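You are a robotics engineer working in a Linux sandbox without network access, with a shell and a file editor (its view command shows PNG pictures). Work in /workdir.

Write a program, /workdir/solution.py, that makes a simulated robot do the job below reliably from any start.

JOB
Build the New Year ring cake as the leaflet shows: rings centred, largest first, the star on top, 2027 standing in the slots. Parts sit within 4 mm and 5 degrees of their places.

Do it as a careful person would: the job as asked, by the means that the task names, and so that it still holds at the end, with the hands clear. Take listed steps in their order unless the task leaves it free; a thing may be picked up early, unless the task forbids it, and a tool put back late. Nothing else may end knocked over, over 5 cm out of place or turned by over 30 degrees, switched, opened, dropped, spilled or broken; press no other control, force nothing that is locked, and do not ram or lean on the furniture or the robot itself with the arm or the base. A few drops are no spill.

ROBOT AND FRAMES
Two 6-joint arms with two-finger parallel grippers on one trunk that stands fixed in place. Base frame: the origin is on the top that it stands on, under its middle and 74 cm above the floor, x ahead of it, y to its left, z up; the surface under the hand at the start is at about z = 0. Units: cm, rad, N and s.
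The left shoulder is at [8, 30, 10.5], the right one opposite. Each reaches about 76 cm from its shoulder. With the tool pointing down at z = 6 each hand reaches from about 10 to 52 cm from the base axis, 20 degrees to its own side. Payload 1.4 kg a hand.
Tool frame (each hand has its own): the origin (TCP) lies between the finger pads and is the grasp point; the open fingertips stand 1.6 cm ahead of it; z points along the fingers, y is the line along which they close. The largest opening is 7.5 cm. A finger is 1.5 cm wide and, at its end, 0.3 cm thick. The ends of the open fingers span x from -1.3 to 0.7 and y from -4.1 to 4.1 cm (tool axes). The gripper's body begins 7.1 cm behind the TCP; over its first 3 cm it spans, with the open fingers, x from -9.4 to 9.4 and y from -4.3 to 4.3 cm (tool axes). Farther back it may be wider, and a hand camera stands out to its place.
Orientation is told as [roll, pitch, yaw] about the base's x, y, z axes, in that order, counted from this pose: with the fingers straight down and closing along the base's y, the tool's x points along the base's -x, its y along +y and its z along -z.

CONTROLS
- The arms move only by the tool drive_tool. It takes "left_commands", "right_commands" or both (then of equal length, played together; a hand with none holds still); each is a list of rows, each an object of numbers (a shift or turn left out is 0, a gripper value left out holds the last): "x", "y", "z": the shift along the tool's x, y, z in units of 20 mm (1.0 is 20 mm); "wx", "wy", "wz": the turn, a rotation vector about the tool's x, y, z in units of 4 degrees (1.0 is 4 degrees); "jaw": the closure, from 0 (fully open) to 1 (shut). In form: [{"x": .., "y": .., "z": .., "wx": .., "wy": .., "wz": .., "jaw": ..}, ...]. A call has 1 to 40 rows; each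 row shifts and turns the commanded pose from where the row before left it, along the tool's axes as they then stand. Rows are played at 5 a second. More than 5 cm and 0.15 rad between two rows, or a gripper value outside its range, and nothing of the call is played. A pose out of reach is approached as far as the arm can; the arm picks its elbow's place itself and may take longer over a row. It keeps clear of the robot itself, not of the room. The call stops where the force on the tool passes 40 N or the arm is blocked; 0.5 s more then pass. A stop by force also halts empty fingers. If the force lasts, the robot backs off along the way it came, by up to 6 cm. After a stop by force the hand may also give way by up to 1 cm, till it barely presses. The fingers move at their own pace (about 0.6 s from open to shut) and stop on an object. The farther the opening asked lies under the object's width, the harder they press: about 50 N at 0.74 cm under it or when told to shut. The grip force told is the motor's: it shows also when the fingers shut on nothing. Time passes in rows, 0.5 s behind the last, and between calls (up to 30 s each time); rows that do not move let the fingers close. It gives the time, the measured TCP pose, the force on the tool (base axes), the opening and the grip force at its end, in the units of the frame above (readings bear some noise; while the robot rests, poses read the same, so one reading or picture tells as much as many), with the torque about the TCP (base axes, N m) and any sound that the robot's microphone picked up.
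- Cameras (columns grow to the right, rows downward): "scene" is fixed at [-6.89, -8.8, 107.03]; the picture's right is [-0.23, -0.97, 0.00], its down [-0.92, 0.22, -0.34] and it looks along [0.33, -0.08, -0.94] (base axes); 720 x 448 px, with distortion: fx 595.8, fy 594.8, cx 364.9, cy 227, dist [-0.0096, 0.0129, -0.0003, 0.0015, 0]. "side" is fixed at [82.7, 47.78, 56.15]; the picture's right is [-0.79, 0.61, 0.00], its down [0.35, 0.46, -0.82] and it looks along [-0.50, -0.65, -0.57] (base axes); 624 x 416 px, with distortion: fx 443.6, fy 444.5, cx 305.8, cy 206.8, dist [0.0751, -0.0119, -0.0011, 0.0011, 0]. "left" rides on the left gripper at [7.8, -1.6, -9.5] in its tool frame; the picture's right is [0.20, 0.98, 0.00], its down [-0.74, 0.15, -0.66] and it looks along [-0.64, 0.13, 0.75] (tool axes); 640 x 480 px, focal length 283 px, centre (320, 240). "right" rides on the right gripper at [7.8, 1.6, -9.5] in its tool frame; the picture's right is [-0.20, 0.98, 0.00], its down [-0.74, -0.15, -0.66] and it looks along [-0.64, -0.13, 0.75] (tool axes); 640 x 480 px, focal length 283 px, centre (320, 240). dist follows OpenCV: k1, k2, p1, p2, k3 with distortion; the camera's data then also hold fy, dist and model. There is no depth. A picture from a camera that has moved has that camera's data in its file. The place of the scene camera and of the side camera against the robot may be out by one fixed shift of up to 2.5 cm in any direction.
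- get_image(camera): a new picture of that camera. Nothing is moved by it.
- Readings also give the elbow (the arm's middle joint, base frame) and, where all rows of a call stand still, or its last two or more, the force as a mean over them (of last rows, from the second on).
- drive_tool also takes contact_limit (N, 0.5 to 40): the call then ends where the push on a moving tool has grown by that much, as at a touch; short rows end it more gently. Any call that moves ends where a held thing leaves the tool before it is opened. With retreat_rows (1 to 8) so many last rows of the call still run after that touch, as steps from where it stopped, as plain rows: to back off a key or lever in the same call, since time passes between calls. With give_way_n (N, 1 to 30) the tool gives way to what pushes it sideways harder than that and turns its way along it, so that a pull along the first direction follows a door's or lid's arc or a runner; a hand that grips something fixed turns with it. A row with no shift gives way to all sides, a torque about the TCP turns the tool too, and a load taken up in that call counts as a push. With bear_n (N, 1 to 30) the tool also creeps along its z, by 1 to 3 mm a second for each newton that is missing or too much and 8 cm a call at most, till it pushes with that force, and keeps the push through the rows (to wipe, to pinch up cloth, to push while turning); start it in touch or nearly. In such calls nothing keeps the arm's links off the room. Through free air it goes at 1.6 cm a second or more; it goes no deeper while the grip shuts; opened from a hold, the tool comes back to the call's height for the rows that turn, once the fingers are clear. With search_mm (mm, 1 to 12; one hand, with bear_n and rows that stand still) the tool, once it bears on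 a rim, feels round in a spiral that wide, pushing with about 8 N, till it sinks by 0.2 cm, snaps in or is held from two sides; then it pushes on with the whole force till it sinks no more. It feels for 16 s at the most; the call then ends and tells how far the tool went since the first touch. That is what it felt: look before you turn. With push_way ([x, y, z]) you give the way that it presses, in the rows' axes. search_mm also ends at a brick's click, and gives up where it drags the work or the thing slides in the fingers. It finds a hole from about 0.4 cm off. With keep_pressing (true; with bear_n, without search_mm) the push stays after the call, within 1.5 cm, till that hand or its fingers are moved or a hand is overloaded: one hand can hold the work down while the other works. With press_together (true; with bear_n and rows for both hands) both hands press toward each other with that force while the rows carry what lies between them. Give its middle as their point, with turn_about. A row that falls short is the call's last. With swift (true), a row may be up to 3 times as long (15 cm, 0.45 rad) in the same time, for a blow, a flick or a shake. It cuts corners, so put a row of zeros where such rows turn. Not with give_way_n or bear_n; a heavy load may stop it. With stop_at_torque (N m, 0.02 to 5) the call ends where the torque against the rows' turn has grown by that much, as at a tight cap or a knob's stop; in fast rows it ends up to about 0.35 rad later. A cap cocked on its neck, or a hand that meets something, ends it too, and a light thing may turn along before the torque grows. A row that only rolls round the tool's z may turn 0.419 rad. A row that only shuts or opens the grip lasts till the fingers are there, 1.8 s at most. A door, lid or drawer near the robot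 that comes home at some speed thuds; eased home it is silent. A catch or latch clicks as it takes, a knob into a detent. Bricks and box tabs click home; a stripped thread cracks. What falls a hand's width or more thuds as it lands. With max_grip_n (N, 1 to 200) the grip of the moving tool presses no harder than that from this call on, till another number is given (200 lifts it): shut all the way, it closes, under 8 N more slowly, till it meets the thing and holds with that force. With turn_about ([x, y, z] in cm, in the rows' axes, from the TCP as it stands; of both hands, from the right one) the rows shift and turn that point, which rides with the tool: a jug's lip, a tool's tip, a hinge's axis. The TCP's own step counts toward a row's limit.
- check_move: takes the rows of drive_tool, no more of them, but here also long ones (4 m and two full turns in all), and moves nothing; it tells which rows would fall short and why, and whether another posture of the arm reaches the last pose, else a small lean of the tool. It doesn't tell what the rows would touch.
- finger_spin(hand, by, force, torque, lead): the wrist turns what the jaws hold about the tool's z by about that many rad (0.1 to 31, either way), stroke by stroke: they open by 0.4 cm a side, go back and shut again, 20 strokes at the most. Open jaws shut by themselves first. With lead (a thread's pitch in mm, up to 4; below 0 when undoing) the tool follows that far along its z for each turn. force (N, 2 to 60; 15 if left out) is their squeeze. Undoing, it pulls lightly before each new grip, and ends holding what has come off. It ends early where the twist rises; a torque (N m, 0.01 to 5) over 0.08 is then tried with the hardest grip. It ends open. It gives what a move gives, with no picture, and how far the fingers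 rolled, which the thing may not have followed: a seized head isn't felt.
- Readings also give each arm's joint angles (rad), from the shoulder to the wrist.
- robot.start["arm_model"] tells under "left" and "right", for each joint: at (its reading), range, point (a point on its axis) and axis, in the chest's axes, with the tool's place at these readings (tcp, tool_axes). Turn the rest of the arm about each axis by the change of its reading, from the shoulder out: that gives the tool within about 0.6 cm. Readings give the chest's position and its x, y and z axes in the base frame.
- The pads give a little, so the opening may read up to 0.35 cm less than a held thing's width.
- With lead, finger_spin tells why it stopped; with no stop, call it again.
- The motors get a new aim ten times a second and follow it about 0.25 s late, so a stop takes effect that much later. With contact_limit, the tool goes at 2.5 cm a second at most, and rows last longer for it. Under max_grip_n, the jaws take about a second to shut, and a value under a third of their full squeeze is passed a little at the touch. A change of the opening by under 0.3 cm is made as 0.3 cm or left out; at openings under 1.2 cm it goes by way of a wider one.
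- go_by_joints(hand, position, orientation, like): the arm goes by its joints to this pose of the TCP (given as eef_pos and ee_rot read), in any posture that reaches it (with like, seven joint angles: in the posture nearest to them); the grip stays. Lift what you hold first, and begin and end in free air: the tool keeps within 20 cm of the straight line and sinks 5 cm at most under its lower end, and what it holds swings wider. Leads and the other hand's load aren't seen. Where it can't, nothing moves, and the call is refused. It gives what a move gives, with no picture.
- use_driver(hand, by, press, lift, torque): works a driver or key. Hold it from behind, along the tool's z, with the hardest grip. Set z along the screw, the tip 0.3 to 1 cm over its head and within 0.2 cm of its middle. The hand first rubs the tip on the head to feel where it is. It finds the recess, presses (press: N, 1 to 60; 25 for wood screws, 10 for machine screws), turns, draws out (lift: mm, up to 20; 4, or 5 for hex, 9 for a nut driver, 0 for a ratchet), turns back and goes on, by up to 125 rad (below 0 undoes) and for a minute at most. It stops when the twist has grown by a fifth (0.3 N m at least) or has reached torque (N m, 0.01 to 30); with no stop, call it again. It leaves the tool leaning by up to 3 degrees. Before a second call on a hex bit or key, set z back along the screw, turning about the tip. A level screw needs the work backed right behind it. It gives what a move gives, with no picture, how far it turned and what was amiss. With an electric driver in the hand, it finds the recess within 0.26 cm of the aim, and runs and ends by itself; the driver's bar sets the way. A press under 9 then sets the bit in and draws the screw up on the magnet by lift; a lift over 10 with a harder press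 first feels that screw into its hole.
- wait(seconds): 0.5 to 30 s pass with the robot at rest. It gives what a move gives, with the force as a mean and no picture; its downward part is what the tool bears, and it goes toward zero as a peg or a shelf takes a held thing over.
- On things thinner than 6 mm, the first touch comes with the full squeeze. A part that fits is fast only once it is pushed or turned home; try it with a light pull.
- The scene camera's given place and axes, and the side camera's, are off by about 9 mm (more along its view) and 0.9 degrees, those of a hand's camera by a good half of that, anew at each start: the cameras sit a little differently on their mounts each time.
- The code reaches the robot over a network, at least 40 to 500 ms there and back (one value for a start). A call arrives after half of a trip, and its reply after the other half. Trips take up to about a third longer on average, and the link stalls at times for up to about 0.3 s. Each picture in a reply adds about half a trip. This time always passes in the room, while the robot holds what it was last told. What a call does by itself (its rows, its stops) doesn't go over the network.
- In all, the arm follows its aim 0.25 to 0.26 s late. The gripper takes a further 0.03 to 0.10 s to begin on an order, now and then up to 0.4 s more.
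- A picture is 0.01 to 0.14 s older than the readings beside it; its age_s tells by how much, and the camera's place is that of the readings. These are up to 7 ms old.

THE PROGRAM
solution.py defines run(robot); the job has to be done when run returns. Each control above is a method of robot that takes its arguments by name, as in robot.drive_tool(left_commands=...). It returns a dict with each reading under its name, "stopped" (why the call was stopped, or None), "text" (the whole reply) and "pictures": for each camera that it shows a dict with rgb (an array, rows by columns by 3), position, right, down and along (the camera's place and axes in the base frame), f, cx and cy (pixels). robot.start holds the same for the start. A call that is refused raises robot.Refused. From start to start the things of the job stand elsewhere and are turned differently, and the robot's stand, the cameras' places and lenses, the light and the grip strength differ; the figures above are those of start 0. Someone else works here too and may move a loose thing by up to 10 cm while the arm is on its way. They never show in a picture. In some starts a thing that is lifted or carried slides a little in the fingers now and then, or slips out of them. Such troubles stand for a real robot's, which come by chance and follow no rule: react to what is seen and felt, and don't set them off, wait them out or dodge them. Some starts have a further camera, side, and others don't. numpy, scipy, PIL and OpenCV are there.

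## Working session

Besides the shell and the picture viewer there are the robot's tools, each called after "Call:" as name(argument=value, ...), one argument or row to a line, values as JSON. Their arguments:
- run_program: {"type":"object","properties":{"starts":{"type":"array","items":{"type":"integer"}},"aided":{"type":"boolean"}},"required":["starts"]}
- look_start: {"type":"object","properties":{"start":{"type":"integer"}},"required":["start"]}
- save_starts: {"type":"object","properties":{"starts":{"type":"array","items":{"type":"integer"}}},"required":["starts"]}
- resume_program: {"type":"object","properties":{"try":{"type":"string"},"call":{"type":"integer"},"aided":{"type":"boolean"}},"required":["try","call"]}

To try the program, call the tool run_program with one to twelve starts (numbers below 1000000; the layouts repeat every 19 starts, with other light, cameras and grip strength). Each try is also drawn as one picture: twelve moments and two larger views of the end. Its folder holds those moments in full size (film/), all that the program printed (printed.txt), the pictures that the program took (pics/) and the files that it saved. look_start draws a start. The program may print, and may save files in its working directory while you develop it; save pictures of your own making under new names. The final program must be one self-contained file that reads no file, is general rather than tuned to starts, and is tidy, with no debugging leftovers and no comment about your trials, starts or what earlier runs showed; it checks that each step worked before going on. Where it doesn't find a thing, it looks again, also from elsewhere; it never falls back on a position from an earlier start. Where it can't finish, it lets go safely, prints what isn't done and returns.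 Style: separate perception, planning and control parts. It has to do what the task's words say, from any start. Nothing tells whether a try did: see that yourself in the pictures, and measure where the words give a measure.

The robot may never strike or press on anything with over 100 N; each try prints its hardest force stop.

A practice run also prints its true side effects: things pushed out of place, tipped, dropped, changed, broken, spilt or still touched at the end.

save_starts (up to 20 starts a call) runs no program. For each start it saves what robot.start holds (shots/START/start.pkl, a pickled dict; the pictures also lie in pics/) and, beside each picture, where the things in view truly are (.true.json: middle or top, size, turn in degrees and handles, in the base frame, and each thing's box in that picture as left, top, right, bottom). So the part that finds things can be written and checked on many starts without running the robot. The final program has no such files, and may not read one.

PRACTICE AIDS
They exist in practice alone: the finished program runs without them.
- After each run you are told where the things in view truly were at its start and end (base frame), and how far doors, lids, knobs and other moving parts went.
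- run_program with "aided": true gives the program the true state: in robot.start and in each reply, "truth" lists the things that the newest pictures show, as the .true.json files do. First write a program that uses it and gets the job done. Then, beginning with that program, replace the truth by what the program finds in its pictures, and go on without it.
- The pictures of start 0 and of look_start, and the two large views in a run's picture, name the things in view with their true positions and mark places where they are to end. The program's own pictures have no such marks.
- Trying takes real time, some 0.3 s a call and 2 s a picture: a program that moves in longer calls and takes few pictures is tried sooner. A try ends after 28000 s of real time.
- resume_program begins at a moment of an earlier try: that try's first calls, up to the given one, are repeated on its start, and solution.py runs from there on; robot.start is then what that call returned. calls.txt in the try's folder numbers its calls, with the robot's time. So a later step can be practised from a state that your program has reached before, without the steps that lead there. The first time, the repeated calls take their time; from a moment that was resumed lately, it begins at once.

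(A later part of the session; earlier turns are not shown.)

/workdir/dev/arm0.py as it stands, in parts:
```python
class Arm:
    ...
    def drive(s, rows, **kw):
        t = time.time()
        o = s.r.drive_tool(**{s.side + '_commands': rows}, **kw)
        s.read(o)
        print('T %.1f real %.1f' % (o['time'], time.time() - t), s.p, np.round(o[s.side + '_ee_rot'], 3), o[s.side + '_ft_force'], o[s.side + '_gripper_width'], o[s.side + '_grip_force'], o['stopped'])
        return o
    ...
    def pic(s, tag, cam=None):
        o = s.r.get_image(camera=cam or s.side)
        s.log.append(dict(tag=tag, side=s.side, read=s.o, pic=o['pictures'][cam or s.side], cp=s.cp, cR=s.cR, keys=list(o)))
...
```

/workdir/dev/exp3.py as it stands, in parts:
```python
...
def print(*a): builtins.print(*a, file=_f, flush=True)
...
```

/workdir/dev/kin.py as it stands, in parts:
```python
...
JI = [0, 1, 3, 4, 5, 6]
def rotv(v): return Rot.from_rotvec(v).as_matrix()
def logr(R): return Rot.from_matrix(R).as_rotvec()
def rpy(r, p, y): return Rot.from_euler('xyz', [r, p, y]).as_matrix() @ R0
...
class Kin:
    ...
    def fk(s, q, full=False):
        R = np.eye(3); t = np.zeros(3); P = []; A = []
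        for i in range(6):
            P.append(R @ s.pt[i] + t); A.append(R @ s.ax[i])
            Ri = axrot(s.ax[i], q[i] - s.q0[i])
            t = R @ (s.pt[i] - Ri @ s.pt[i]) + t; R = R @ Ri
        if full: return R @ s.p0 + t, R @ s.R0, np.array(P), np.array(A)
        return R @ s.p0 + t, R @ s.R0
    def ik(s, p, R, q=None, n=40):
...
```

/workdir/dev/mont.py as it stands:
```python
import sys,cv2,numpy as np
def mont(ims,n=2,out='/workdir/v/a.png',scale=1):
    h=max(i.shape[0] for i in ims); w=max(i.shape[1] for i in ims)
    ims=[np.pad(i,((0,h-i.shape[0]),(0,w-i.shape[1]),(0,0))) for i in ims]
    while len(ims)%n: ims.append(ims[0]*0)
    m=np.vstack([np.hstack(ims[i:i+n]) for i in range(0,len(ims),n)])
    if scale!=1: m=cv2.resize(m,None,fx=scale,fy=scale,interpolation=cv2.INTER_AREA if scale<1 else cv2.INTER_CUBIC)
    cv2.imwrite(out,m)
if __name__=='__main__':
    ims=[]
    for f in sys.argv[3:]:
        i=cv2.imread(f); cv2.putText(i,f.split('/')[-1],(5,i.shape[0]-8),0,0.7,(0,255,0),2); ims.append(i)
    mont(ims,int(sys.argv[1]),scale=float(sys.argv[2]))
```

View /workdir/v/a.png

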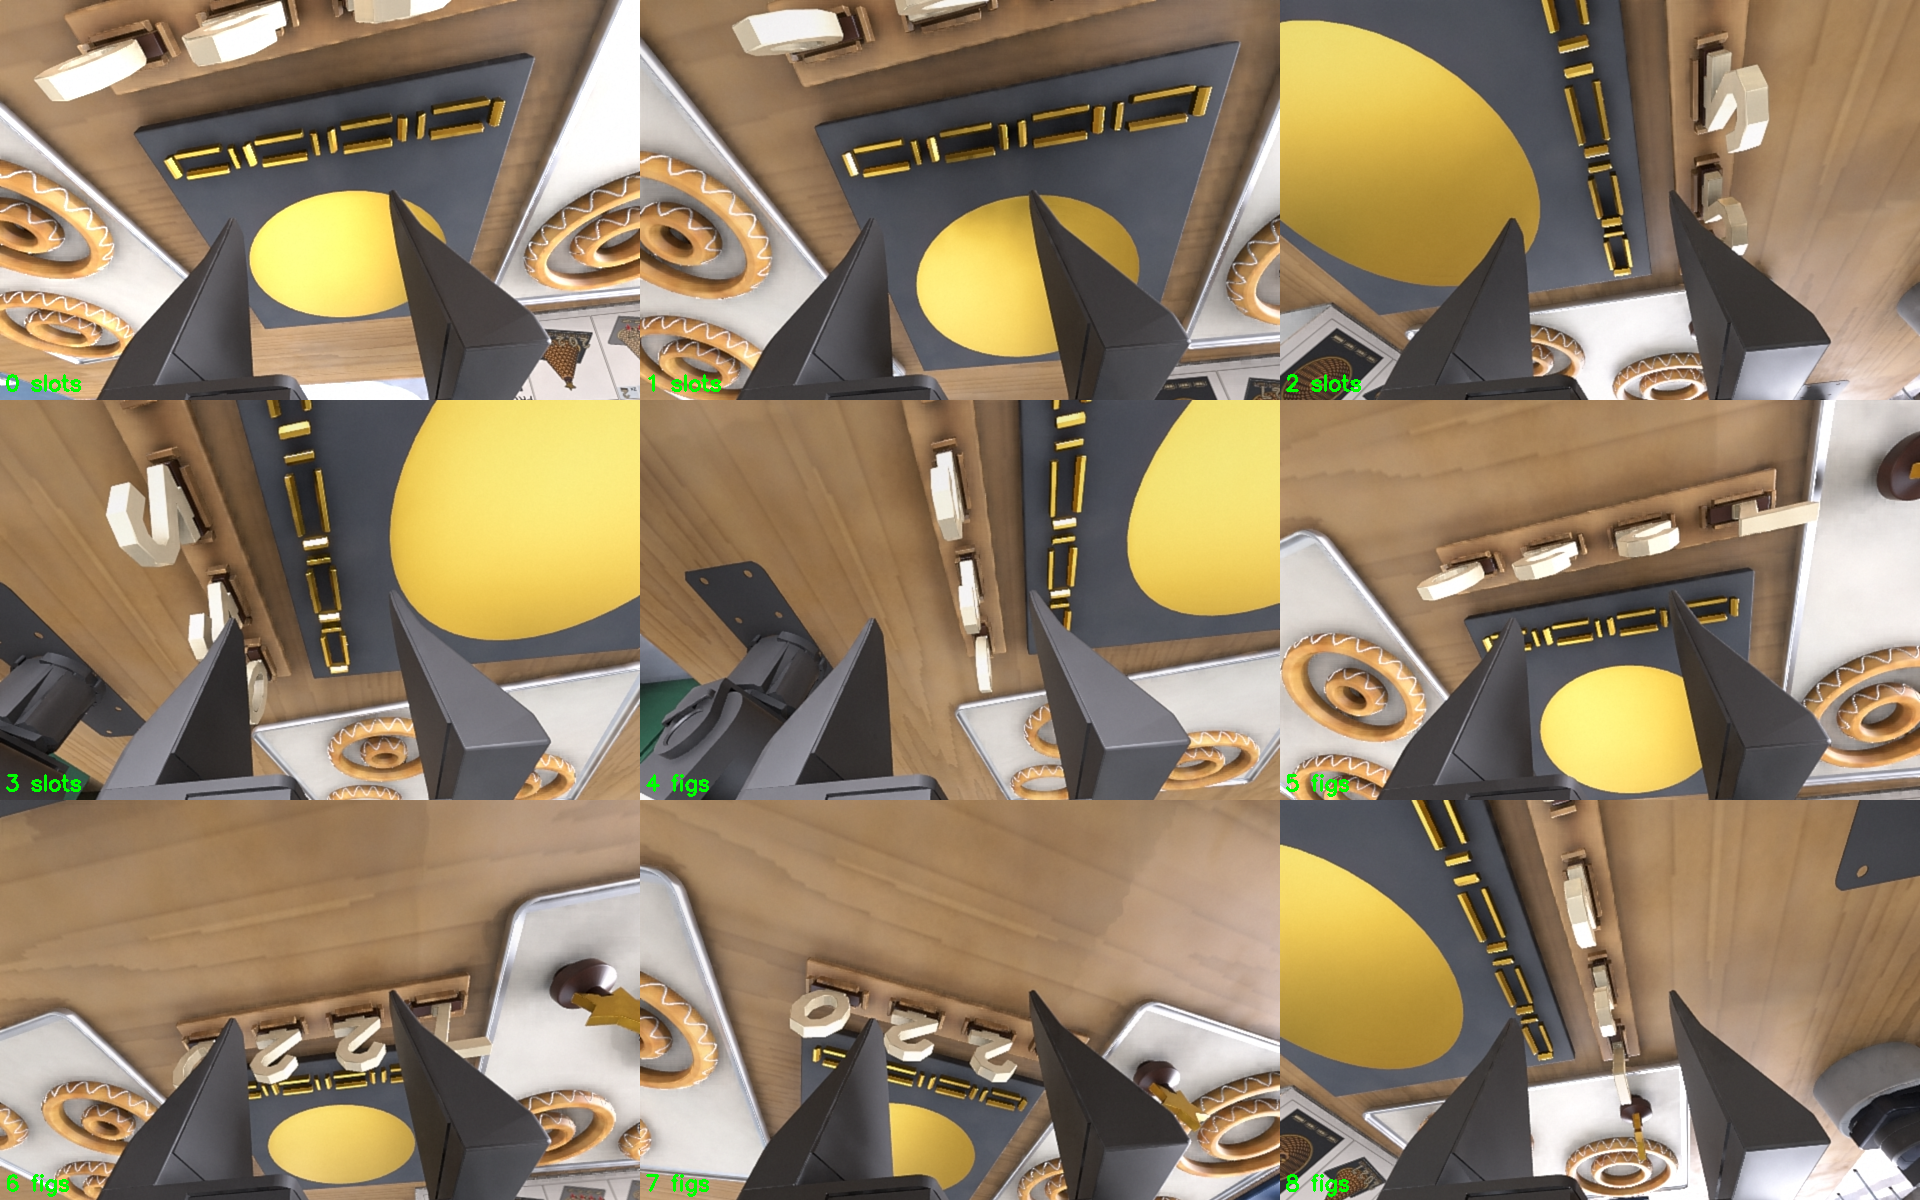

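View /workdir/v/b.png

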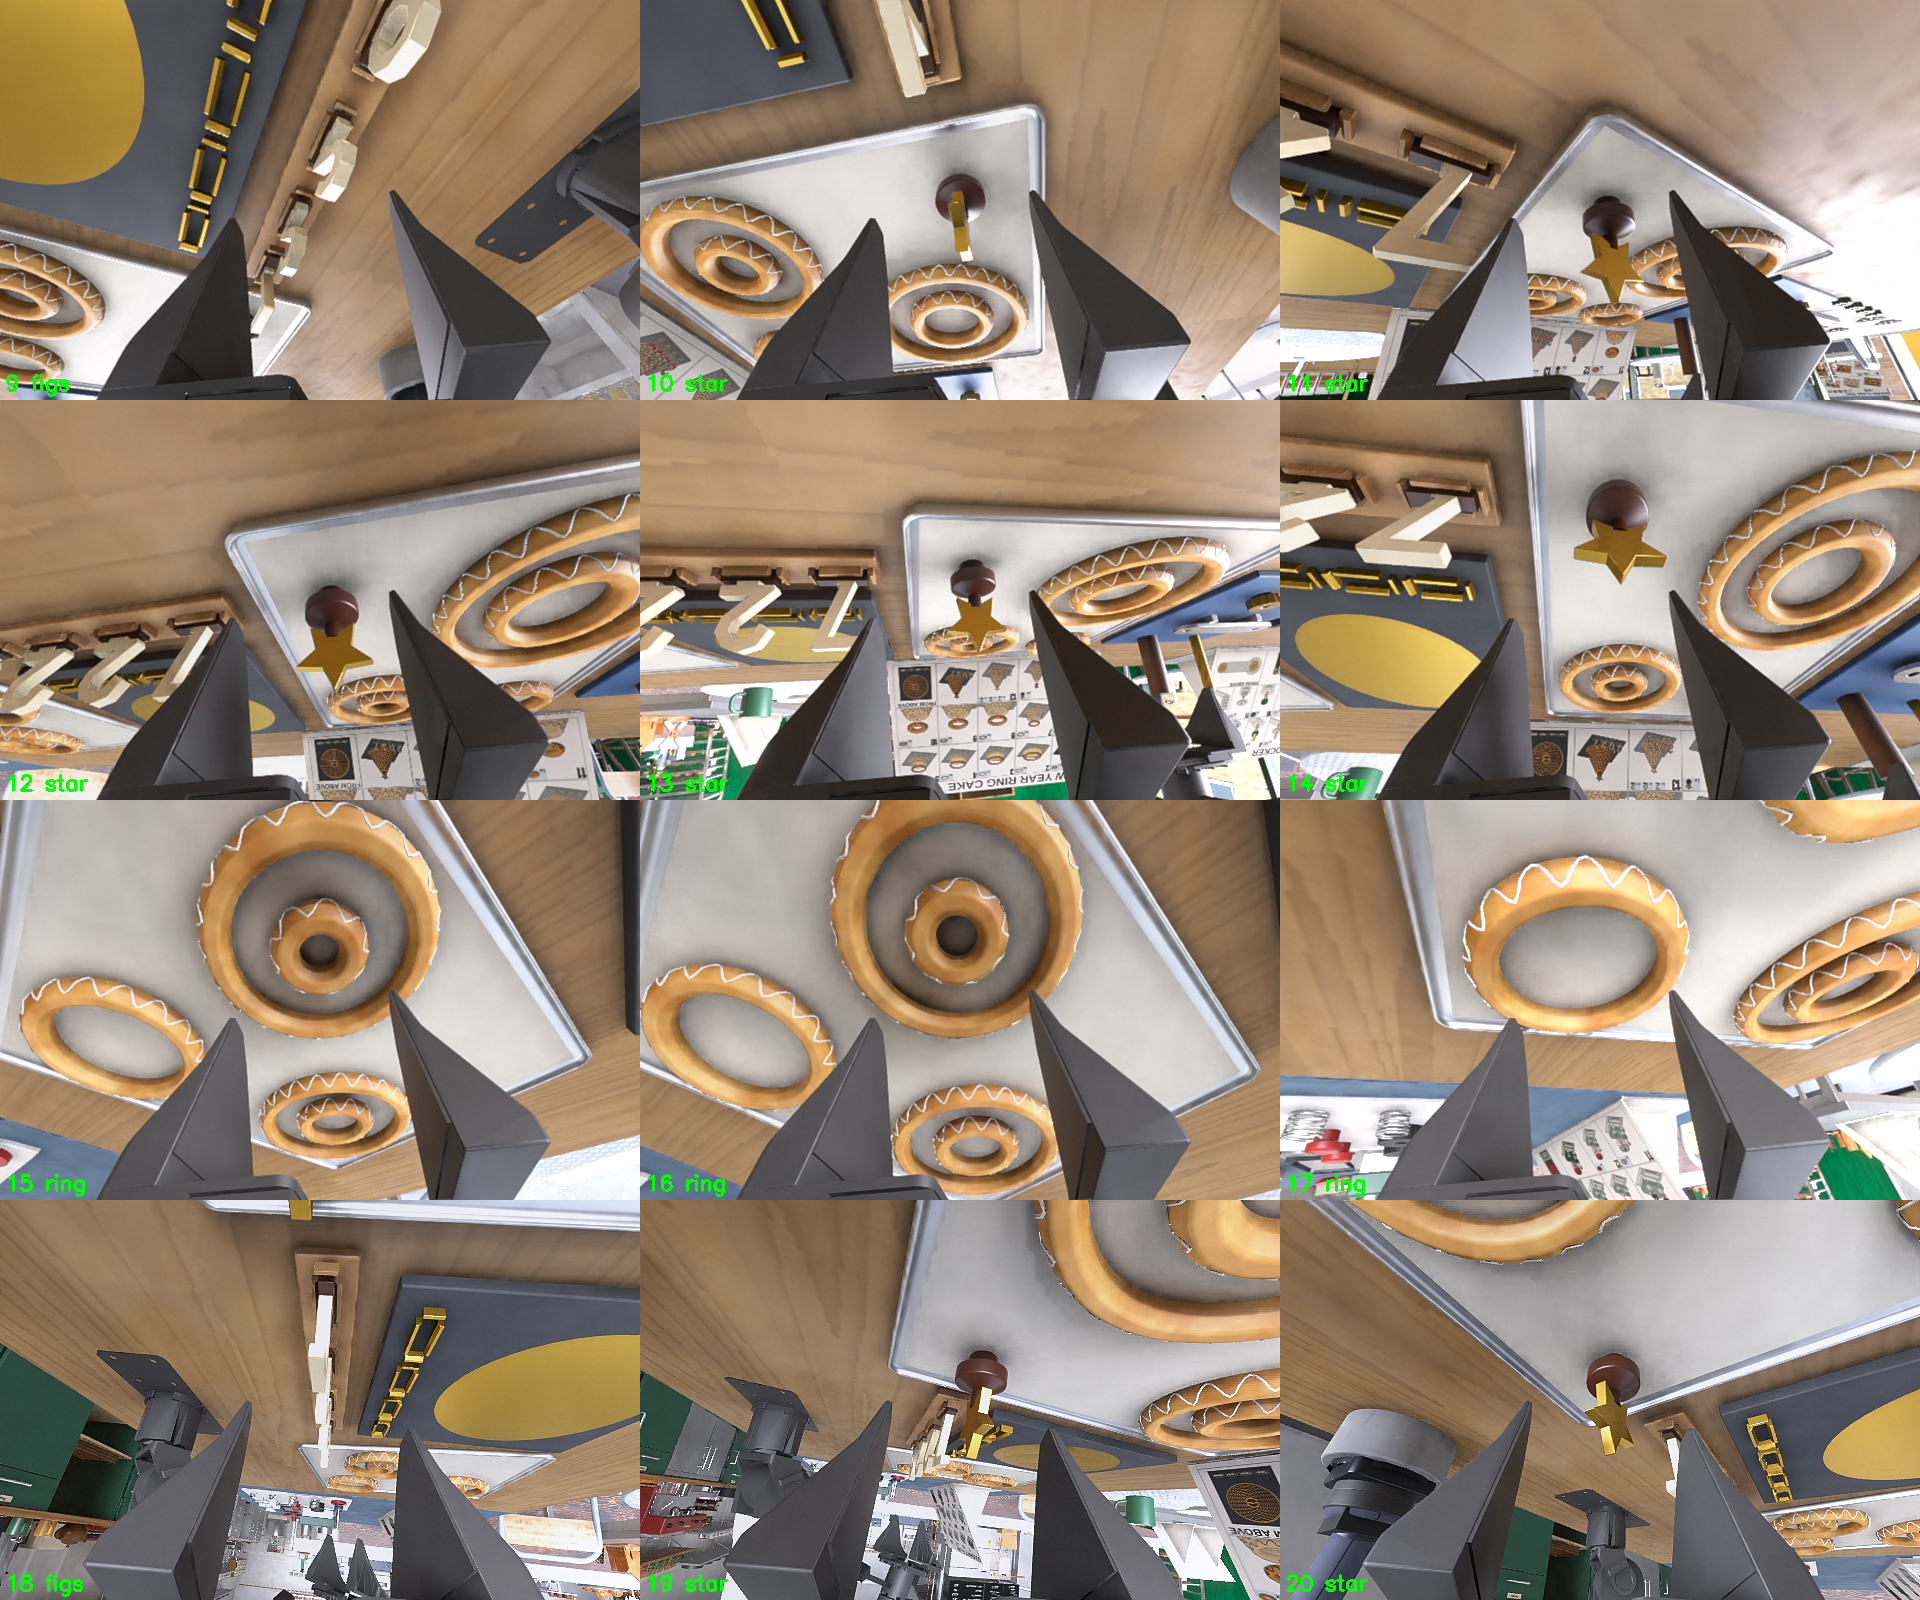

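```bash
cd /workdir/dev; python3 -c "
import pickle,cv2,numpy as np
from mont import mont
L=pickle.load(open('../runs/004_start3/log.pkl','rb'))['log']
J=[e for e in L if e['tag']=='jaw']
ims=[]
for e in [J[i] for i in (1,3,4,8,10,11)]:
    im=e['pic']['rgb'][:,:,::-1].copy(); im=(255*(im/255.)**.6).astype('uint8'); cv2.putText(im,f'{e[\"side\"]} {e[\"read\"][e[\"side\"]+\"_gripper_width\"]}',(5,470),0,.7,(0,255,0),2); ims.append(im)
mont(ims,3,'../v/a.png')
ims=[]
for e in [J[i] for i in (1,3,4,8,10,11)]:
    im=e['pic']['rgb'][170:270,245:395,::-1].copy(); im=(255*(im/255.)**.6).astype('uint8'); ims.append(im)
mont(ims,3,'../v/b.png',4)
"
```

```text
(no output)
```

View /workdir/v/a.png

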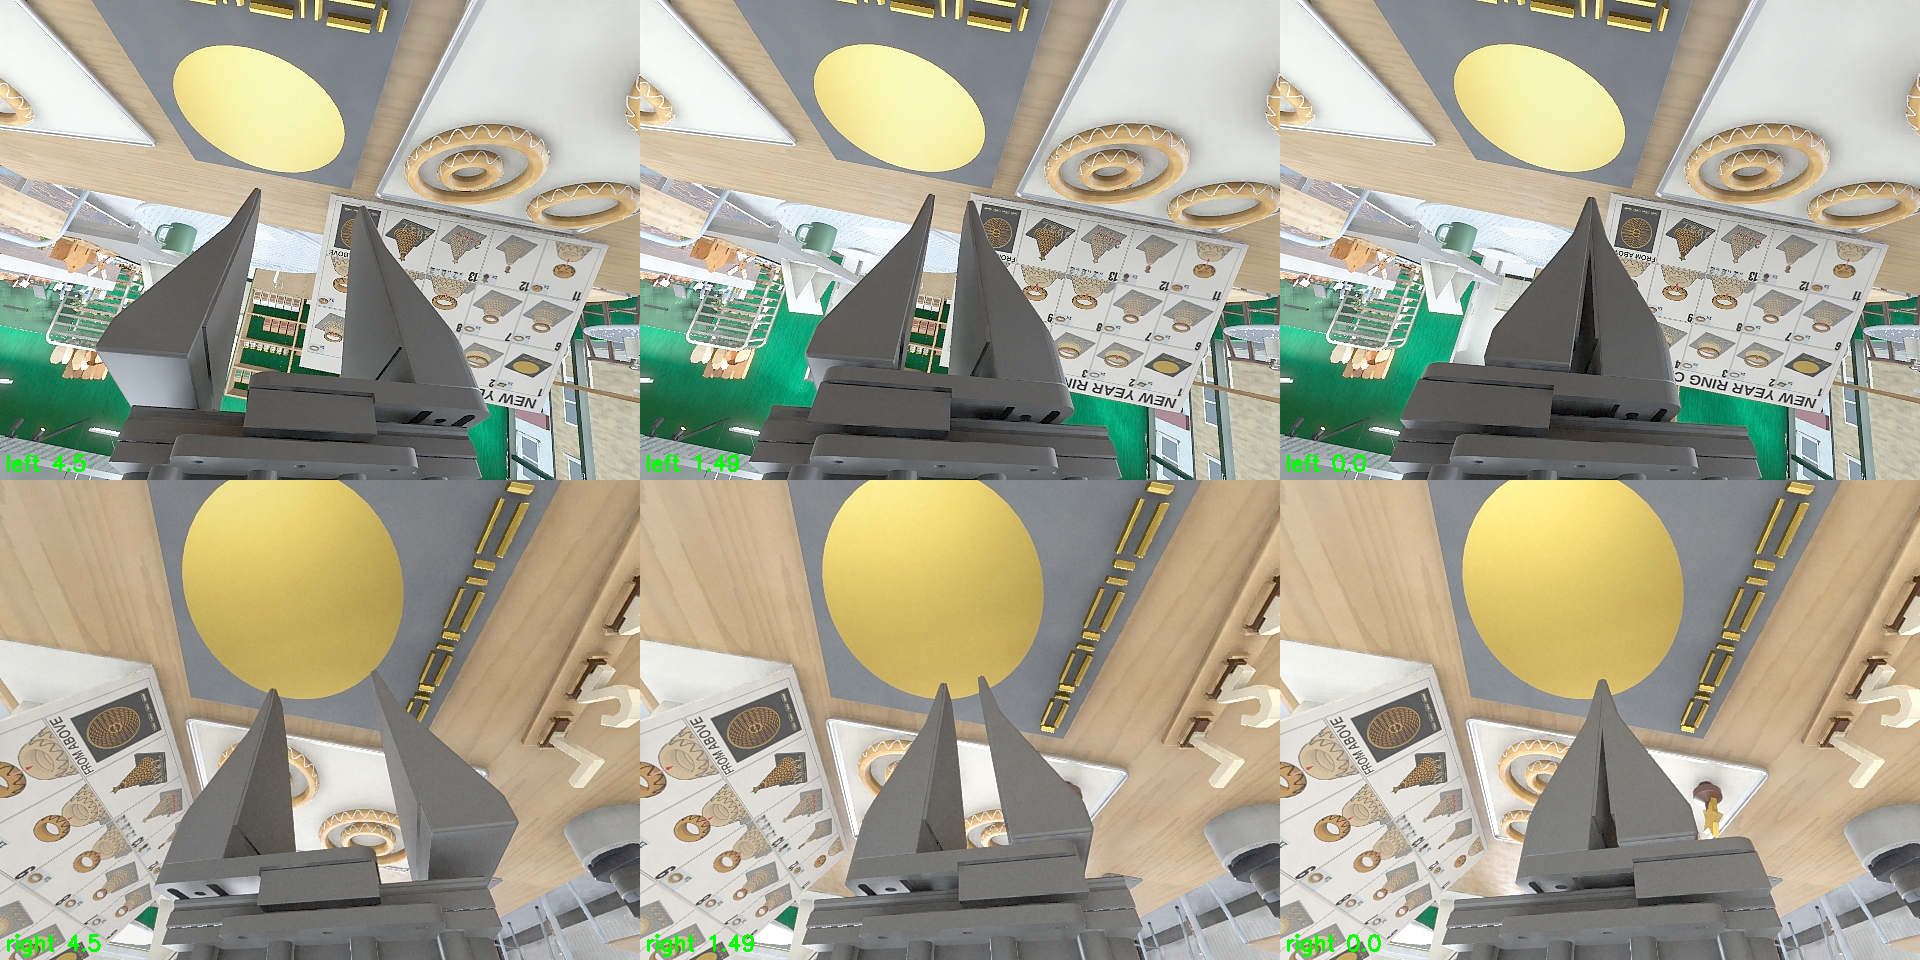

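View /workdir/v/b.png

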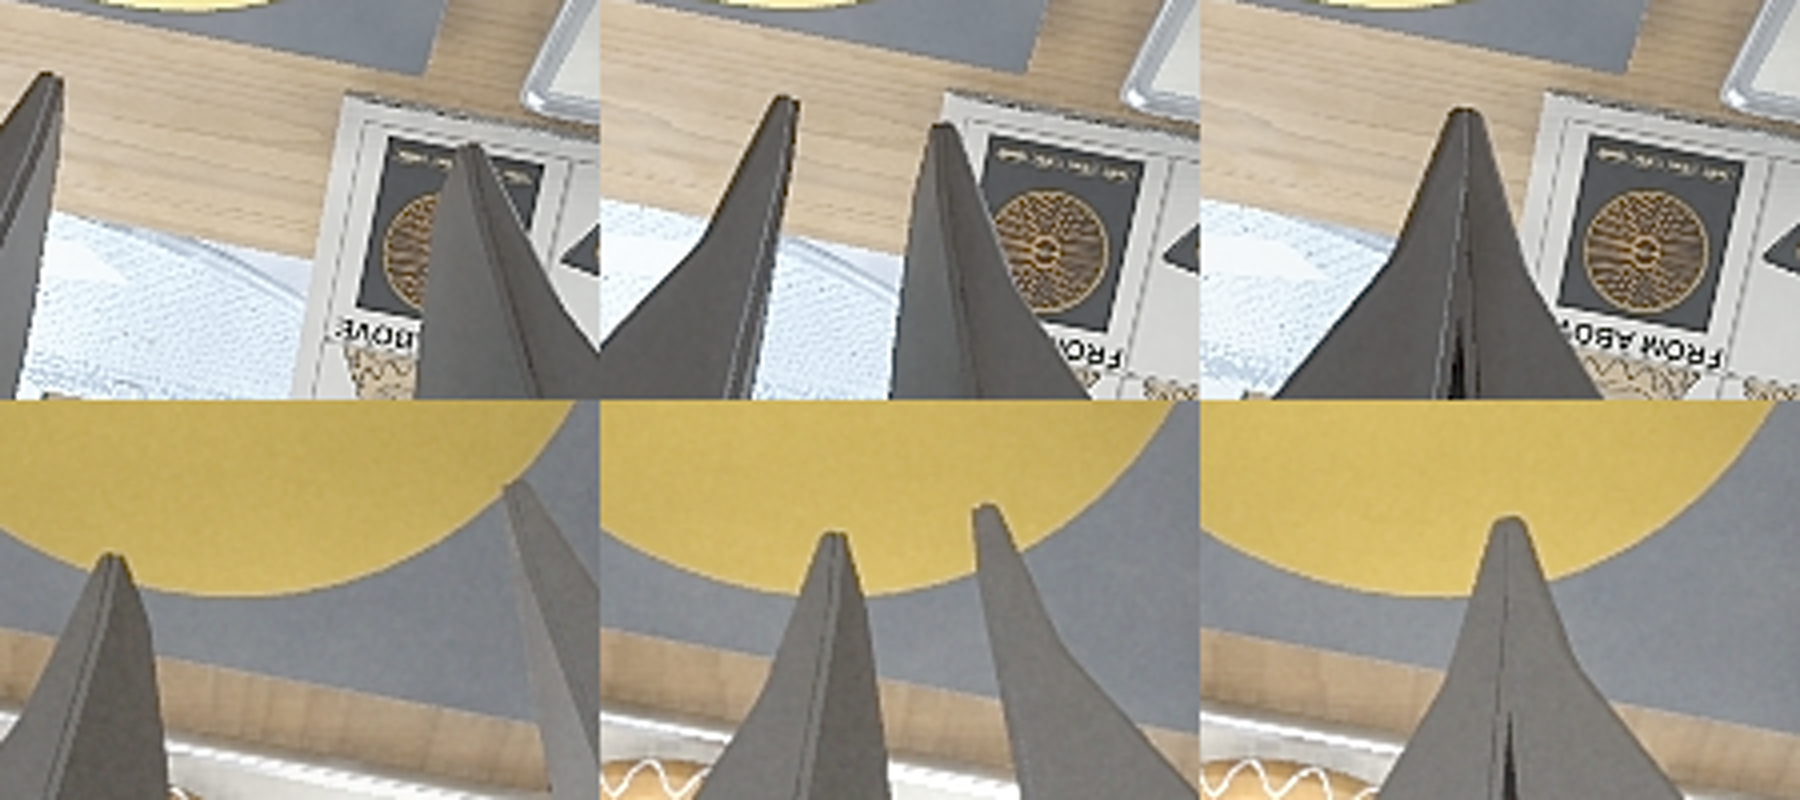

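```bash
cd /workdir/dev; cat > vis0.py <<'EOF'
import cv2, numpy as np
from kin import *
from scipy.optimize import least_squares
def T_of(R,p):
    T=np.eye(4); T[:3,:3]=R; T[:3,3]=p; return T
def inv(T): return T_of(T[:3,:3].T,-T[:3,:3].T@T[:3,3])
def app(T,X): return X@T[:3,:3].T+T[:3,3]
def dT(x): return T_of(rotv(x[3:6]),x[:3])
def camT(pic):
    R=Rot.from_matrix(np.array([pic['right'],pic['down'],pic['along']]).T).as_matrix()
    return T_of(R,pic['position'])
def proj(Xc): return Xc[...,:2]/np.maximum(Xc[...,2:],0.5)*283+[319.5,239.5]
def samp(F,uv):
    return cv2.remap(F,uv[...,0].astype('f4'),uv[...,1].astype('f4'),cv2.INTER_LINEAR,borderMode=cv2.BORDER_REPLICATE)
def warm(rgb):
    f=rgb.astype('f4')
    return cv2.GaussianBlur((f[...,0]-f[...,2]),(0,0),0.7), cv2.GaussianBlur((f[...,0]-f[...,2])/(f[...,0]+f[...,2]+20),(0,0),0.7)
def find_edges(F,uv,n,L,thr):
    s=np.arange(-L-2,L+2.01,0.5)
    P=samp(F,uv[:,None]+n[:,None]*s[None,:,None])
    G=P[:,4:]-P[:,:-4]; s=s[2:-2]
    k=np.clip(G.argmax(1),1,len(s)-2); i=np.arange(len(k))
    a,b,c=G[i,k-1],G[i,k],G[i,k+1]
    d=s[k]+0.5*np.clip(0.5*(a-c)/np.minimum(a-2*b+c,-1e-9),-1,1)
    return d,(b>thr)&(np.abs(d)<L+.5)
def board_contour(g,C):
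    """board frame: origin at the slab's centre on the table. returns X, tangent, sign(warm side is right/left)"""
    rad,off,h=g
    X=[];N=[];K=[]
    a=np.linspace(0,2*np.pi,120,endpoint=False)
    e=np.c_[np.cos(a),np.sin(a),0*a]
    X.append(e*rad+[off,0,h]);N.append(-e);K.append(0*a)
    for nx,ny in((1,0),(-1,0),(0,1),(0,-1)):
        u=np.linspace(-.96,.96,40)
        n=np.array([nx,ny,0.]);t=np.array([-ny,nx,0.])
        P=(n+u[:,None]*t)*[12.5,11,0]
        vis=(C-P[0])@n>0
        P[:,2]=0 if vis else h
        X.append(P);N.append(np.tile(n,(40,1)));K.append(np.full(40,2 if vis else 1))
    return np.vstack(X),np.vstack(N),np.concatenate(K)
def normals(T,X,N,Tn):
    uv=proj(app(T,X));t=proj(app(T,X+.01*Tn))-uv;t/=np.linalg.norm(t,axis=1)[:,None]+1e-12
    n=np.c_[t[:,1],-t[:,0]]
    n*=np.sign(((proj(app(T,X+.01*N))-uv)*n).sum(1))[:,None]
    return uv,n
def fmask(side):
    m=np.zeros((480,640),'u1')
    P=np.array([[(243,205),(95,400),(95,480),(575,480),(575,330),(400,178),(380,190),(425,400),(275,365),(262,215)]])
    if side=='left': P[...,0]=640-P[...,0]; P[...,1]-=5
    cv2.fillPoly(m,P,1); return m
def fit_board(pic,Tcb,g,side,Ls=(25,15,8,4,3,2)):
    D,W=warm(pic['rgb']); m=fmask(side)
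    for L in Ls:
        X,N,K=board_contour(g,inv(Tcb)[:3,3]); Tn=np.cross([0,0,1.],N)
        uv,n=normals(Tcb,X,N,Tn)
        ok=(uv[:,0]>3)&(uv[:,0]<636)&(uv[:,1]>3)&(uv[:,1]<476)
        ok&=samp(m,uv[None])[0]==0
        d,good=find_edges(D if L<5 else W,uv,n,L,8 if L<5 else .05); ok&=good
        tg=uv+n*d[:,None]
        f=lambda x:((proj(app(Tcb@dT(x),X[ok]))-tg[ok])*n[ok]).sum(1)
        r=least_squares(f,np.zeros(6),loss='cauchy',f_scale=max(.4,L/5),x_scale=[1,1,1,.05,.05,.05])
        Tcb=Tcb@dT(r.x)
    return Tcb,dict(X=X[ok],K=K[ok],n=n[ok],tg=tg[ok],r=r.fun,N=N[ok])
EOF
cat > a1.py <<'EOF'
from vis0 import *
from mont import mont
g=(8.5,2.0,1.0)
out={}
for run in ['004_start2','004_start3','004_start11']:
    D=pickle.load(open(f'../runs/{run}/log.pkl','rb'))
    B=[t for t in D['start']['truth'] if 'board' in t['name']][0]
    Tb=T_of(rotv([0,0,np.radians(B['yaw']+90)]),[*B['centre'][:2],0])
    ims=[];res=[]
    for e in D['log']:
        if e['tag']!='board': continue
        Tc=camT(e['pic'])
        T,m=fit_board(e['pic'],inv(Tc)@Tb,g,e['side'])
        Tt=Tb@inv(T)
        res.append(dict(side=e['side'],read=e['read'],Tc=Tc,T=T,m=m,cp=e['cp'],cR=e['cR']))
        if run=='004_start3': print(e['side'],len(m['r']),'%.2f'%np.median(np.abs(m['r'])),(Tt[:3,3]-Tc[:3,3]).round(2),np.degrees(logr(Tt[:3,:3]@Tc[:3,:3].T)).round(1))
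    out[run]=dict(res=res,Tb=Tb,start={k:v for k,v in D['start'].items()})
pickle.dump(out,open('cal1.pkl','wb'))
# geometry
R=[r for o in out.values() for r in o['res'] if np.median(np.abs(r['m']['r']))<.6][::3]
def f(x):
    o=[]
    for i,r in enumerate(R):
        m=r['m'];X=m['X'].copy();K=m['K']
        X[K==0]+= -m['N'][K==0]*x[0]+[x[1],0,x[3]]
        X[K<2,2]+=x[2]
        o.append(((proj(app(r['T']@dT(x[5+6*i:11+6*i]),X))-m['tg'])*m['n']).sum(1)+x[4]*(K>0))
    return np.concatenate(o)
s=least_squares(f,np.zeros(5+6*len(R)),loss='cauchy',f_scale=.4,max_nfev=15)
print(len(R),s.x[:5],np.median(np.abs(s.fun)))
EOF
python3 a1.py
```

```text
left 205 0.11 [ 0.22  0.56 -0.22] [4.2 1.3 1.2]
left 168 0.21 [-1.69  0.46  1.67] [ 5.7 -1.2  2.4]
left 164 0.11 [ 0.83  0.55 -0.13] [3.8 0.3 1. ]
left 165 0.12 [ 0.67  0.47 -0.06] [3.6 0.6 0.7]
left 169 0.09 [ 0.69  0.42 -0.2 ] [3.8 0.8 0.8]
left 149 0.25 [ 0.49  0.75 -0.33] [ 3.7 -0.1  1.1]
left 166 0.24 [ 0.26  0.58 -0.48] [ 3.8 -0.1  1. ]
left 144 0.28 [ 0.15  0.7  -0.49] [3.7 0.1 0.8]
left 186 0.27 [ 0.45  0.7  -0.72] [ 3.9 -0.3  1. ]
left 156 0.19 [ 0.29  0.8  -0.61] [ 3.6 -0.2  0.7]
left 156 0.24 [ 0.21  0.56 -0.45] [3.9 0.3 1.1]
left 178 0.25 [ 0.42  0.8  -0.54] [ 3.6 -0.6  0.8]
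left 182 0.25 [ 0.27  0.8  -0.83] [ 3.8 -0.2  0.7]
left 185 0.21 [ 0.36  0.99 -0.93] [ 3.5 -0.7  0.7]
right 129 0.24 [-0.79 -0.11 -0.18] [-1.7 -1.3 -1. ]
right 156 0.24 [-0.58 -0.67 -1.35] [-1.8 -2.1 -1.2]
right 151 0.12 [ 0.91 -0.2  -0.64] [-1.7 -0.3 -5.1]
right 138 0.25 [-0.66 -0.55 -0.67] [-1.8 -2.2 -0.6]
right 178 0.14 [-0.46 -1.18 -0.75] [-1.9 -0.2  0.9]
right 133 0.23 [-0.67 -0.64 -0.06] [-0.9 -1.   0.4]
right 173 0.33 [-0.64 -1.1  -0.7 ] [-2.  -1.5  0.8]
right 137 0.13 [-0.58 -0.62 -0.19] [-0.9 -0.6  0.1]
right 152 0.56 [-0.63 -0.77 -0.48] [-1.3 -0.9  0.2]
right 122 0.09 [-0.36 -0.54 -0.6 ] [-1.4  1.   1.1]
right 181 0.29 [-0.71 -0.77 -0.87] [-1.8 -1.1  0.1]
right 196 0.14 [-0.13 -0.27 -0.3 ] [-1.2  0.5 -1.1]
right 145 0.19 [-0.78 -0.53 -0.03] [-0.8 -0.5 -0.2]
right 181 0.13 [-0.09 -0.08  0.05] [-0.7  1.3 -1.2]
right 136 0.28 [0.86 0.32 0.38] [-2.2  3.3 -2.4]
right 139 0.22 [-0.34 -0.22 -0.08] [-1.6 -0.2 -1.2]
right 141 0.23 [-0.55 -0.2  -0.1 ] [-1.1  0.3 -0.6]
right 141 0.28 [-0.47 -0.14  0.01] [-1.   0.4 -1.3]
right 156 0.25 [-0.65  0.06  0.04] [-1.3  0.  -0.9]
right 151 0.25 [-0.49 -0.04 -0.06] [-0.6  1.1 -1.1]
right 150 0.28 [-0.61 -0.01 -0.45] [-0.9 -1.3 -2. ]
right 159 0.35 [-0.7   0.34 -0.33] [-1.   0.2 -2.3]
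right 181 0.31 [-0.72 -0.07 -0.64] [-1.  -1.7 -2. ]
right 194 0.14 [ 0.04 -0.08  0.18] [-0.1  2.  -0.6]
right 190 0.21 [-0.98  0.11  0.29] [-0.7  1.2 -2. ]
right 162 0.24 [-0.69  0.12  0.67] [-2.1  0.5 -1.9]
right 161 0.11 [-1.46  0.07 -0.15] [-1.2 -1.9 -1.1]
right 168 0.19 [-0.84  0.16 -0.01] [-0.5  0.4 -0.7]
right 137 0.35 [-0.52 -1.   -0.49] [ 1.5 -1.3 -2. ]
right 161 0.37 [-0.39 -0.39 -0.74] [ 0.3  0.9 -1.6]
44 [ 0.21531841  0.52561436 -0.11359124  0.06667809 -0.1312331 ] 0.08938475239920869
```

```bash
cd /workdir/dev; sed -i 's/g=(8.5,2.0,1.0)/g=(8.72,2.52,0.92)/; s/if run==.004_start3.: print.*/pass/' a1.py; python3 a1.py; cat > a2.py <<'EOF'
from vis0 import *
import sys
np.set_printoptions(precision=2,suppress=True,linewidth=170)
out=pickle.load(open('cal1.pkl','rb'))
def grav(k,q):
    p,R,P,A=k.fk(q,True)
    pts=[(P[1]+P[2])/2,(P[2]+P[3])/2,P[4],p+R@[-3,0,-11]]; ms=[1.4,1.0,.4,.8]; js=[1,2,3,5]
    t=np.zeros(6)
    for X,m,j in zip(pts,ms,js):
        for i in range(j+1): t[i]+=A[i]@np.cross((X-P[i])/100,[0,0,-9.81*m])
    return t
for run,o in out.items():
  for side in ('left','right'):
    k=Kin(o['start'],side)
    R=[r for r in o['res'] if r['side']==side and np.median(np.abs(r['m']['r']))<.2 and (np.abs(r['m']['r'])<.5).sum()>110]
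    Q=[np.array(r['read'][side+'_joint angles'])[JI] for r in R]
    Tr=[T_of(rpy(*r['read'][side+'_ee_rot']),r['read'][side+'_eef_pos']) for r in R]
    M=[inv(t)@r['Tc'] for t,r in zip(Tr,R)]
    Q=[k.ik(t[:3,3],t[:3,:3],q)[0] for t,q in zip(Tr,Q)]
    G=[grav(k,q) for q in Q]
    for mode in ('mount','off','comp','comp+play'):
        def model(x,i):
            q=Q[i]+(x[6:12] if mode!='mount' else 0)
            if 'comp' in mode: q=q+x[12:18]*G[i]
            if 'play' in mode: q=q+x[18:24]*np.tanh(G[i]/.05)
            p,Rr=k.fk(q)
            return T_of(Rr,p)@M[0]@dT(x[:6])
        def err(x):
            E=[]
            for i,r in enumerate(R):
                Tt=o['Tb']@dT(np.r_[x[24:26],0,0,0,x[26]])@inv(r['T']); Tm=model(x,i)
                tip=np.array([0,0,13.])
                E.append(np.r_[app(Tt,tip)-app(Tm,tip),logr(Tt[:3,:3]@Tm[:3,:3].T)])
            return np.array(E)
        sig=np.r_[[.5]*3,[.01]*3,[.05]*6,[.02]*6,[.02]*6,.03,.03,.005]
        s=least_squares(lambda x:np.r_[(err(x)/[.1,.1,.1,.005,.005,.005]).ravel(),x/sig],np.zeros(27),x_scale=sig,loss='soft_l1',f_scale=2)
        E=err(s.x)
        print(run,side,len(R),mode,'rms mm',10*np.sqrt((E[:,:3]**2).mean(0)),'deg',np.degrees(np.sqrt((E[:,3:]**2).mean(0))))
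    x=s.x;print('   mount',x[:3],np.degrees(x[3:6]),'off',np.degrees(x[6:12]),'\n   comp',np.degrees(x[12:18]),'play',np.degrees(x[18:24]),'G',np.mean(G,0),np.std(G,0))
EOF
python3 a2.py
```

```text
44 [-0.01377581 -0.01655434 -0.03463757  0.07364211 -0.25018538] 0.09009578810315325
004_start2 left 8 mount rms mm [1.15 1.11 0.86] deg [0.3  0.36 0.22]
004_start2 left 8 off rms mm [0.72 0.34 0.75] deg [0.11 0.17 0.21]
004_start2 left 8 comp rms mm [0.7  0.33 0.5 ] deg [0.1  0.14 0.2 ]
004_start2 left 8 comp+play rms mm [0.66 0.35 0.5 ] deg [0.12 0.13 0.16]
   mount [ 0.1   0.1  -0.75] [-0.1  -0.05 -0.05] off [-0.06 -0.47  0.77 -0.31 -0.64 -0.28] 
   comp [-0.    0.07 -0.04 -0.14  0.    0.01] play [ 0.   -0.07  0.12 -0.05  0.06  0.34] G [ 0.    5.08  4.71  0.55 -0.03 -0.  ] [0.   1.41 0.18 0.13 0.06 0.02]
004_start2 right 17 mount rms mm [2.4  1.21 1.38] deg [1.86 1.42 0.44]
004_start2 right 17 off rms mm [1.02 0.94 1.92] deg [0.13 0.15 0.16]
004_start2 right 17 comp rms mm [0.86 0.84 1.04] deg [0.2  0.15 0.17]
004_start2 right 17 comp+play rms mm [0.86 0.84 1.03] deg [0.21 0.14 0.15]
   mount [ 0.64 -0.4  -0.68] [ 0.13  0.19 -0.07] off [ 1.89 -2.45  2.78 -3.03  1.82 -0.44] 
   comp [ 0.    0.19 -0.14 -0.02  0.52  0.02] play [-0.   -0.36  0.41 -0.44  0.17  0.37] G [ 0.    6.6   4.64  0.49 -0.    0.01] [0.   1.06 0.16 0.12 0.07 0.02]
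004_start3 left 10 mount rms mm [3.12 1.74 1.3 ] deg [0.38 1.24 0.32]
004_start3 left 10 off rms mm [0.95 0.66 0.54] deg [0.12 0.07 0.11]
004_start3 left 10 comp rms mm [0.94 0.64 0.44] deg [0.12 0.06 0.11]
004_start3 left 10 comp+play rms mm [0.94 0.64 0.44] deg [0.11 0.07 0.1 ]
   mount [0.19 0.25 0.43] [0.39 0.12 0.04] off [-0.32  1.55 -0.96  1.78  1.85 -0.34] 
   comp [ 0.   -0.06  0.04  0.62 -0.15 -0.01] play [ 0.    0.24 -0.15  0.27  0.06 -0.11] G [ 0.    9.82  4.69  0.68 -0.02 -0.01] [0.   0.51 0.14 0.06 0.06 0.01]
004_start3 right 11 mount rms mm [1.33 1.33 1.13] deg [1.22 1.05 0.19]
004_start3 right 11 off rms mm [1.01 0.83 1.36] deg [0.24 0.13 0.16]
004_start3 right 11 comp rms mm [0.56 0.89 0.66] deg [0.18 0.2  0.16]
004_start3 right 11 comp+play rms mm [0.57 0.98 0.65] deg [0.15 0.18 0.14]
   mount [-0.12  0.02 -0.14] [-0.45  0.02  0.1 ] off [ 0.05  1.24 -2.81  0.76  1.23  0.82] 
   comp [ 0.   -0.06  0.57  0.08 -0.22  0.01] play [ 0.    0.19 -0.41  0.31 -0.18  0.19] G [ 0.    5.25  4.5   0.34 -0.01 -0.  ] [0.   1.8  0.17 0.18 0.1  0.02]
004_start11 left 3 mount rms mm [1.82 1.26 0.13] deg [0.64 0.32 0.1 ]
004_start11 left 3 off rms mm [0.1  0.37 0.47] deg [0.08 0.06 0.06]
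004_start11 left 3 comp rms mm [0.07 0.27 0.31] deg [0.02 0.03 0.07]
004_start11 left 3 comp+play rms mm [0.05 0.25 0.31] deg [0.03 0.04 0.08]
   mount [ 0.4  -0.05 -0.59] [-0.2   0.17  0.09] off [ 0.89 -0.83  0.28 -1.04  0.78 -1.35] 
   comp [-0.    0.08  0.07  0.07  0.    0.01] play [-0.   -0.13  0.04 -0.16  0.06  0.24] G [ 0.    5.26  4.72  0.55  0.01 -0.02] [0.   1.41 0.14 0.1  0.09 0.  ]
004_start11 right 18 mount rms mm [1.3  1.36 0.98] deg [1.53 1.25 0.27]
004_start11 right 18 off rms mm [1.21 0.97 1.29] deg [0.14 0.13 0.18]
004_start11 right 18 comp rms mm [1.18 0.98 1.26] deg [0.14 0.15 0.18]
004_start11 right 18 comp+play rms mm [1.17 0.97 1.26] deg [0.14 0.15 0.18]
   mount [-0.03  0.08 -1.3 ] [ 0.46  0.07 -0.01] off [-0.3   1.03 -1.17  1.28  0.94 -1.38] 
   comp [ 0.   -0.01  0.21  0.09  0.43 -0.01] play [-0.    0.16 -0.18  0.2  -0.08  0.07] G [ 0.    7.53  4.57  0.46 -0.01  0.01] [0.   1.34 0.16 0.1  0.07 0.02]
```

```bash
cd /workdir/dev; cat > a3.py <<'EOF'
from vis0 import *
np.set_printoptions(precision=2,suppress=True,linewidth=170)
out=pickle.load(open('cal1.pkl','rb'))
import matplotlib; matplotlib.use('Agg')
EOF
python3 a3.py 2>&1 | tail -1; cat > a3.py <<'EOF'
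from vis0 import *
np.set_printoptions(precision=2,suppress=True,linewidth=170)
out=pickle.load(open('cal1.pkl','rb'))
for run,o in out.items():
  for side in ('left','right'):
    k=Kin(o['start'],side)
    R=[r for r in o['res'] if r['side']==side]
    Q=np.array([np.array(r['read'][side+'_joint angles'])[JI] for r in R])
    Q=np.array([k.ik(np.array(r['read'][side+'_eef_pos']),rpy(*r['read'][side+'_ee_rot']),q)[0] for r,q in zip(R,Q)])
    C=np.array([k.ik(r['cp'],r['cR'],q)[0] for r,q in zip(R,Q)])
    tau=[]
    for r,q in zip(R,Q):
        p,_,P,A=k.fk(q,True); J=np.vstack([np.cross(A,p-P).T/100,A.T])
        tau.append(J.T@np.r_[r['read'][side+'_ft_force'],r['read'][side+'_torque']])
    tau=np.array(tau)[1:]
    D=np.diff(C,axis=0);E=(C-Q)[1:]*1000
    print(run,side)
    s1=s2=s3=''
    for j in range(6):
        m=np.abs(D[:,j])>.03
        A=np.c_[np.ones(m.sum()),np.sign(D[m,j])];x=np.linalg.lstsq(A,E[m,j],rcond=None)[0]
        s1+=' %5.1f%+5.1f(%.1f)'%(x[0],x[1],np.std(E[m,j]-A@x))
        A=np.c_[np.ones(len(E)),tau[:,j]];x=np.linalg.lstsq(A,E[:,j],rcond=None)[0]
        s2+=' %5.1f%+5.0f(%.1f)'%(x[0],x[1],np.std(E[:,j]-A@x))
    print('  dir',s1);print('  tau',s2)
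D=pickle.load(open('../runs/004_start3/log.pkl','rb'))
im=np.median([e['pic']['rgb'] for e in D['log'] if e['side']=='right' and e['tag']=='board'],0)[:,:,::-1]
im=(255*(im/255)**.6).astype('u1')
z=cv2.resize(im[170:480,90:580],None,fx=4,fy=4,interpolation=cv2.INTER_CUBIC)
for x in range(100,580,20):
    cv2.line(z,((x-90)*4+2,0),((x-90)*4+2,12),(0,0,255),1);cv2.putText(z,str(x),((x-90)*4-14,26),0,.45,(0,0,255),1)
    for y in range(180,480,20): cv2.circle(z,((x-90)*4+2,(y-170)*4+2),1,(0,0,255),-1)
for y in range(180,480,20): cv2.putText(z,str(y),(0,(y-170)*4+6),0,.45,(0,0,255),1)
cv2.imwrite('../v/a.png',z)
EOF
python3 a3.py
```

```text
ModuleNotFoundError: No module named 'matplotlib'
004_start2 left
  dir   -1.2 +4.5(1.4)   2.5+11.6(6.0)  -5.2+10.9(6.7)   2.2 +8.3(5.2)  -0.3+10.6(2.1)  -1.9 +7.9(1.4)
  tau   -1.5   -7(3.3)  -0.7  +13(5.6)  -3.7   -5(5.2)   0.6   +4(6.8)  -1.0  +29(9.4)   0.1  -25(3.9)
004_start2 right
  dir   -0.2 +2.7(2.0)   3.2+13.6(5.0)  -6.5 +9.7(6.1)   1.9 +9.7(3.8)   1.7+10.5(3.3)   1.2 +8.5(2.7)
  tau   -0.2   -3(3.2)  -1.7  +11(10.1)  -5.4   -5(5.3)   0.8   +2(9.5)   0.7   -7(10.4)  -2.4  -17(6.7)
004_start3 left
  dir   -0.2 +3.3(1.0)  -3.4+10.3(8.3)   2.6 +1.4(12.5)  -1.0 +6.7(8.0)  -0.1+12.9(1.7)  -0.5 +9.3(2.3)
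  tau   -1.5   -5(2.6)  -7.6   +5(10.8)   5.5   -2(11.6)  -5.4   +3(7.5)   4.1  -13(11.8)   3.3  -15(5.5)
004_start3 right
  dir    0.4 +4.5(2.3)   4.3+11.9(2.9)  -5.6 +9.9(4.8)   3.7+10.9(4.4)   0.7 +7.7(2.5)   2.1 +6.1(2.6)
  tau    0.5   -7(4.3)   1.9  +17(8.3)  -4.5   -6(5.4)   2.3   +9(7.1)   2.3  +33(6.2)   0.9   -8(6.4)
004_start11 left
  dir    0.4 +2.7(2.4)   4.2 +9.7(6.1)  -6.8 +7.9(8.4)   3.0 +9.8(7.3)   0.5+10.7(3.3)   1.6 +7.1(2.5)
  tau    1.1   -4(4.0)   0.2  +13(7.3)  -4.1   -4(9.6)   0.4   +3(11.6)  -0.9   -2(10.8)   2.7  -23(5.9)
004_start11 right
  dir    0.3 +3.8(3.4)  -4.0+14.0(6.0)   3.6 +7.7(11.3)  -1.6 +9.8(6.9)   1.0 +8.3(2.0)   0.2 +6.0(3.1)
  tau    1.2   -3(4.8)  -6.5   +5(14.1)   5.4   -3(10.7)  -2.2   +3(9.8)   0.1   +4(8.1)  -2.5  -12(5.2)
```

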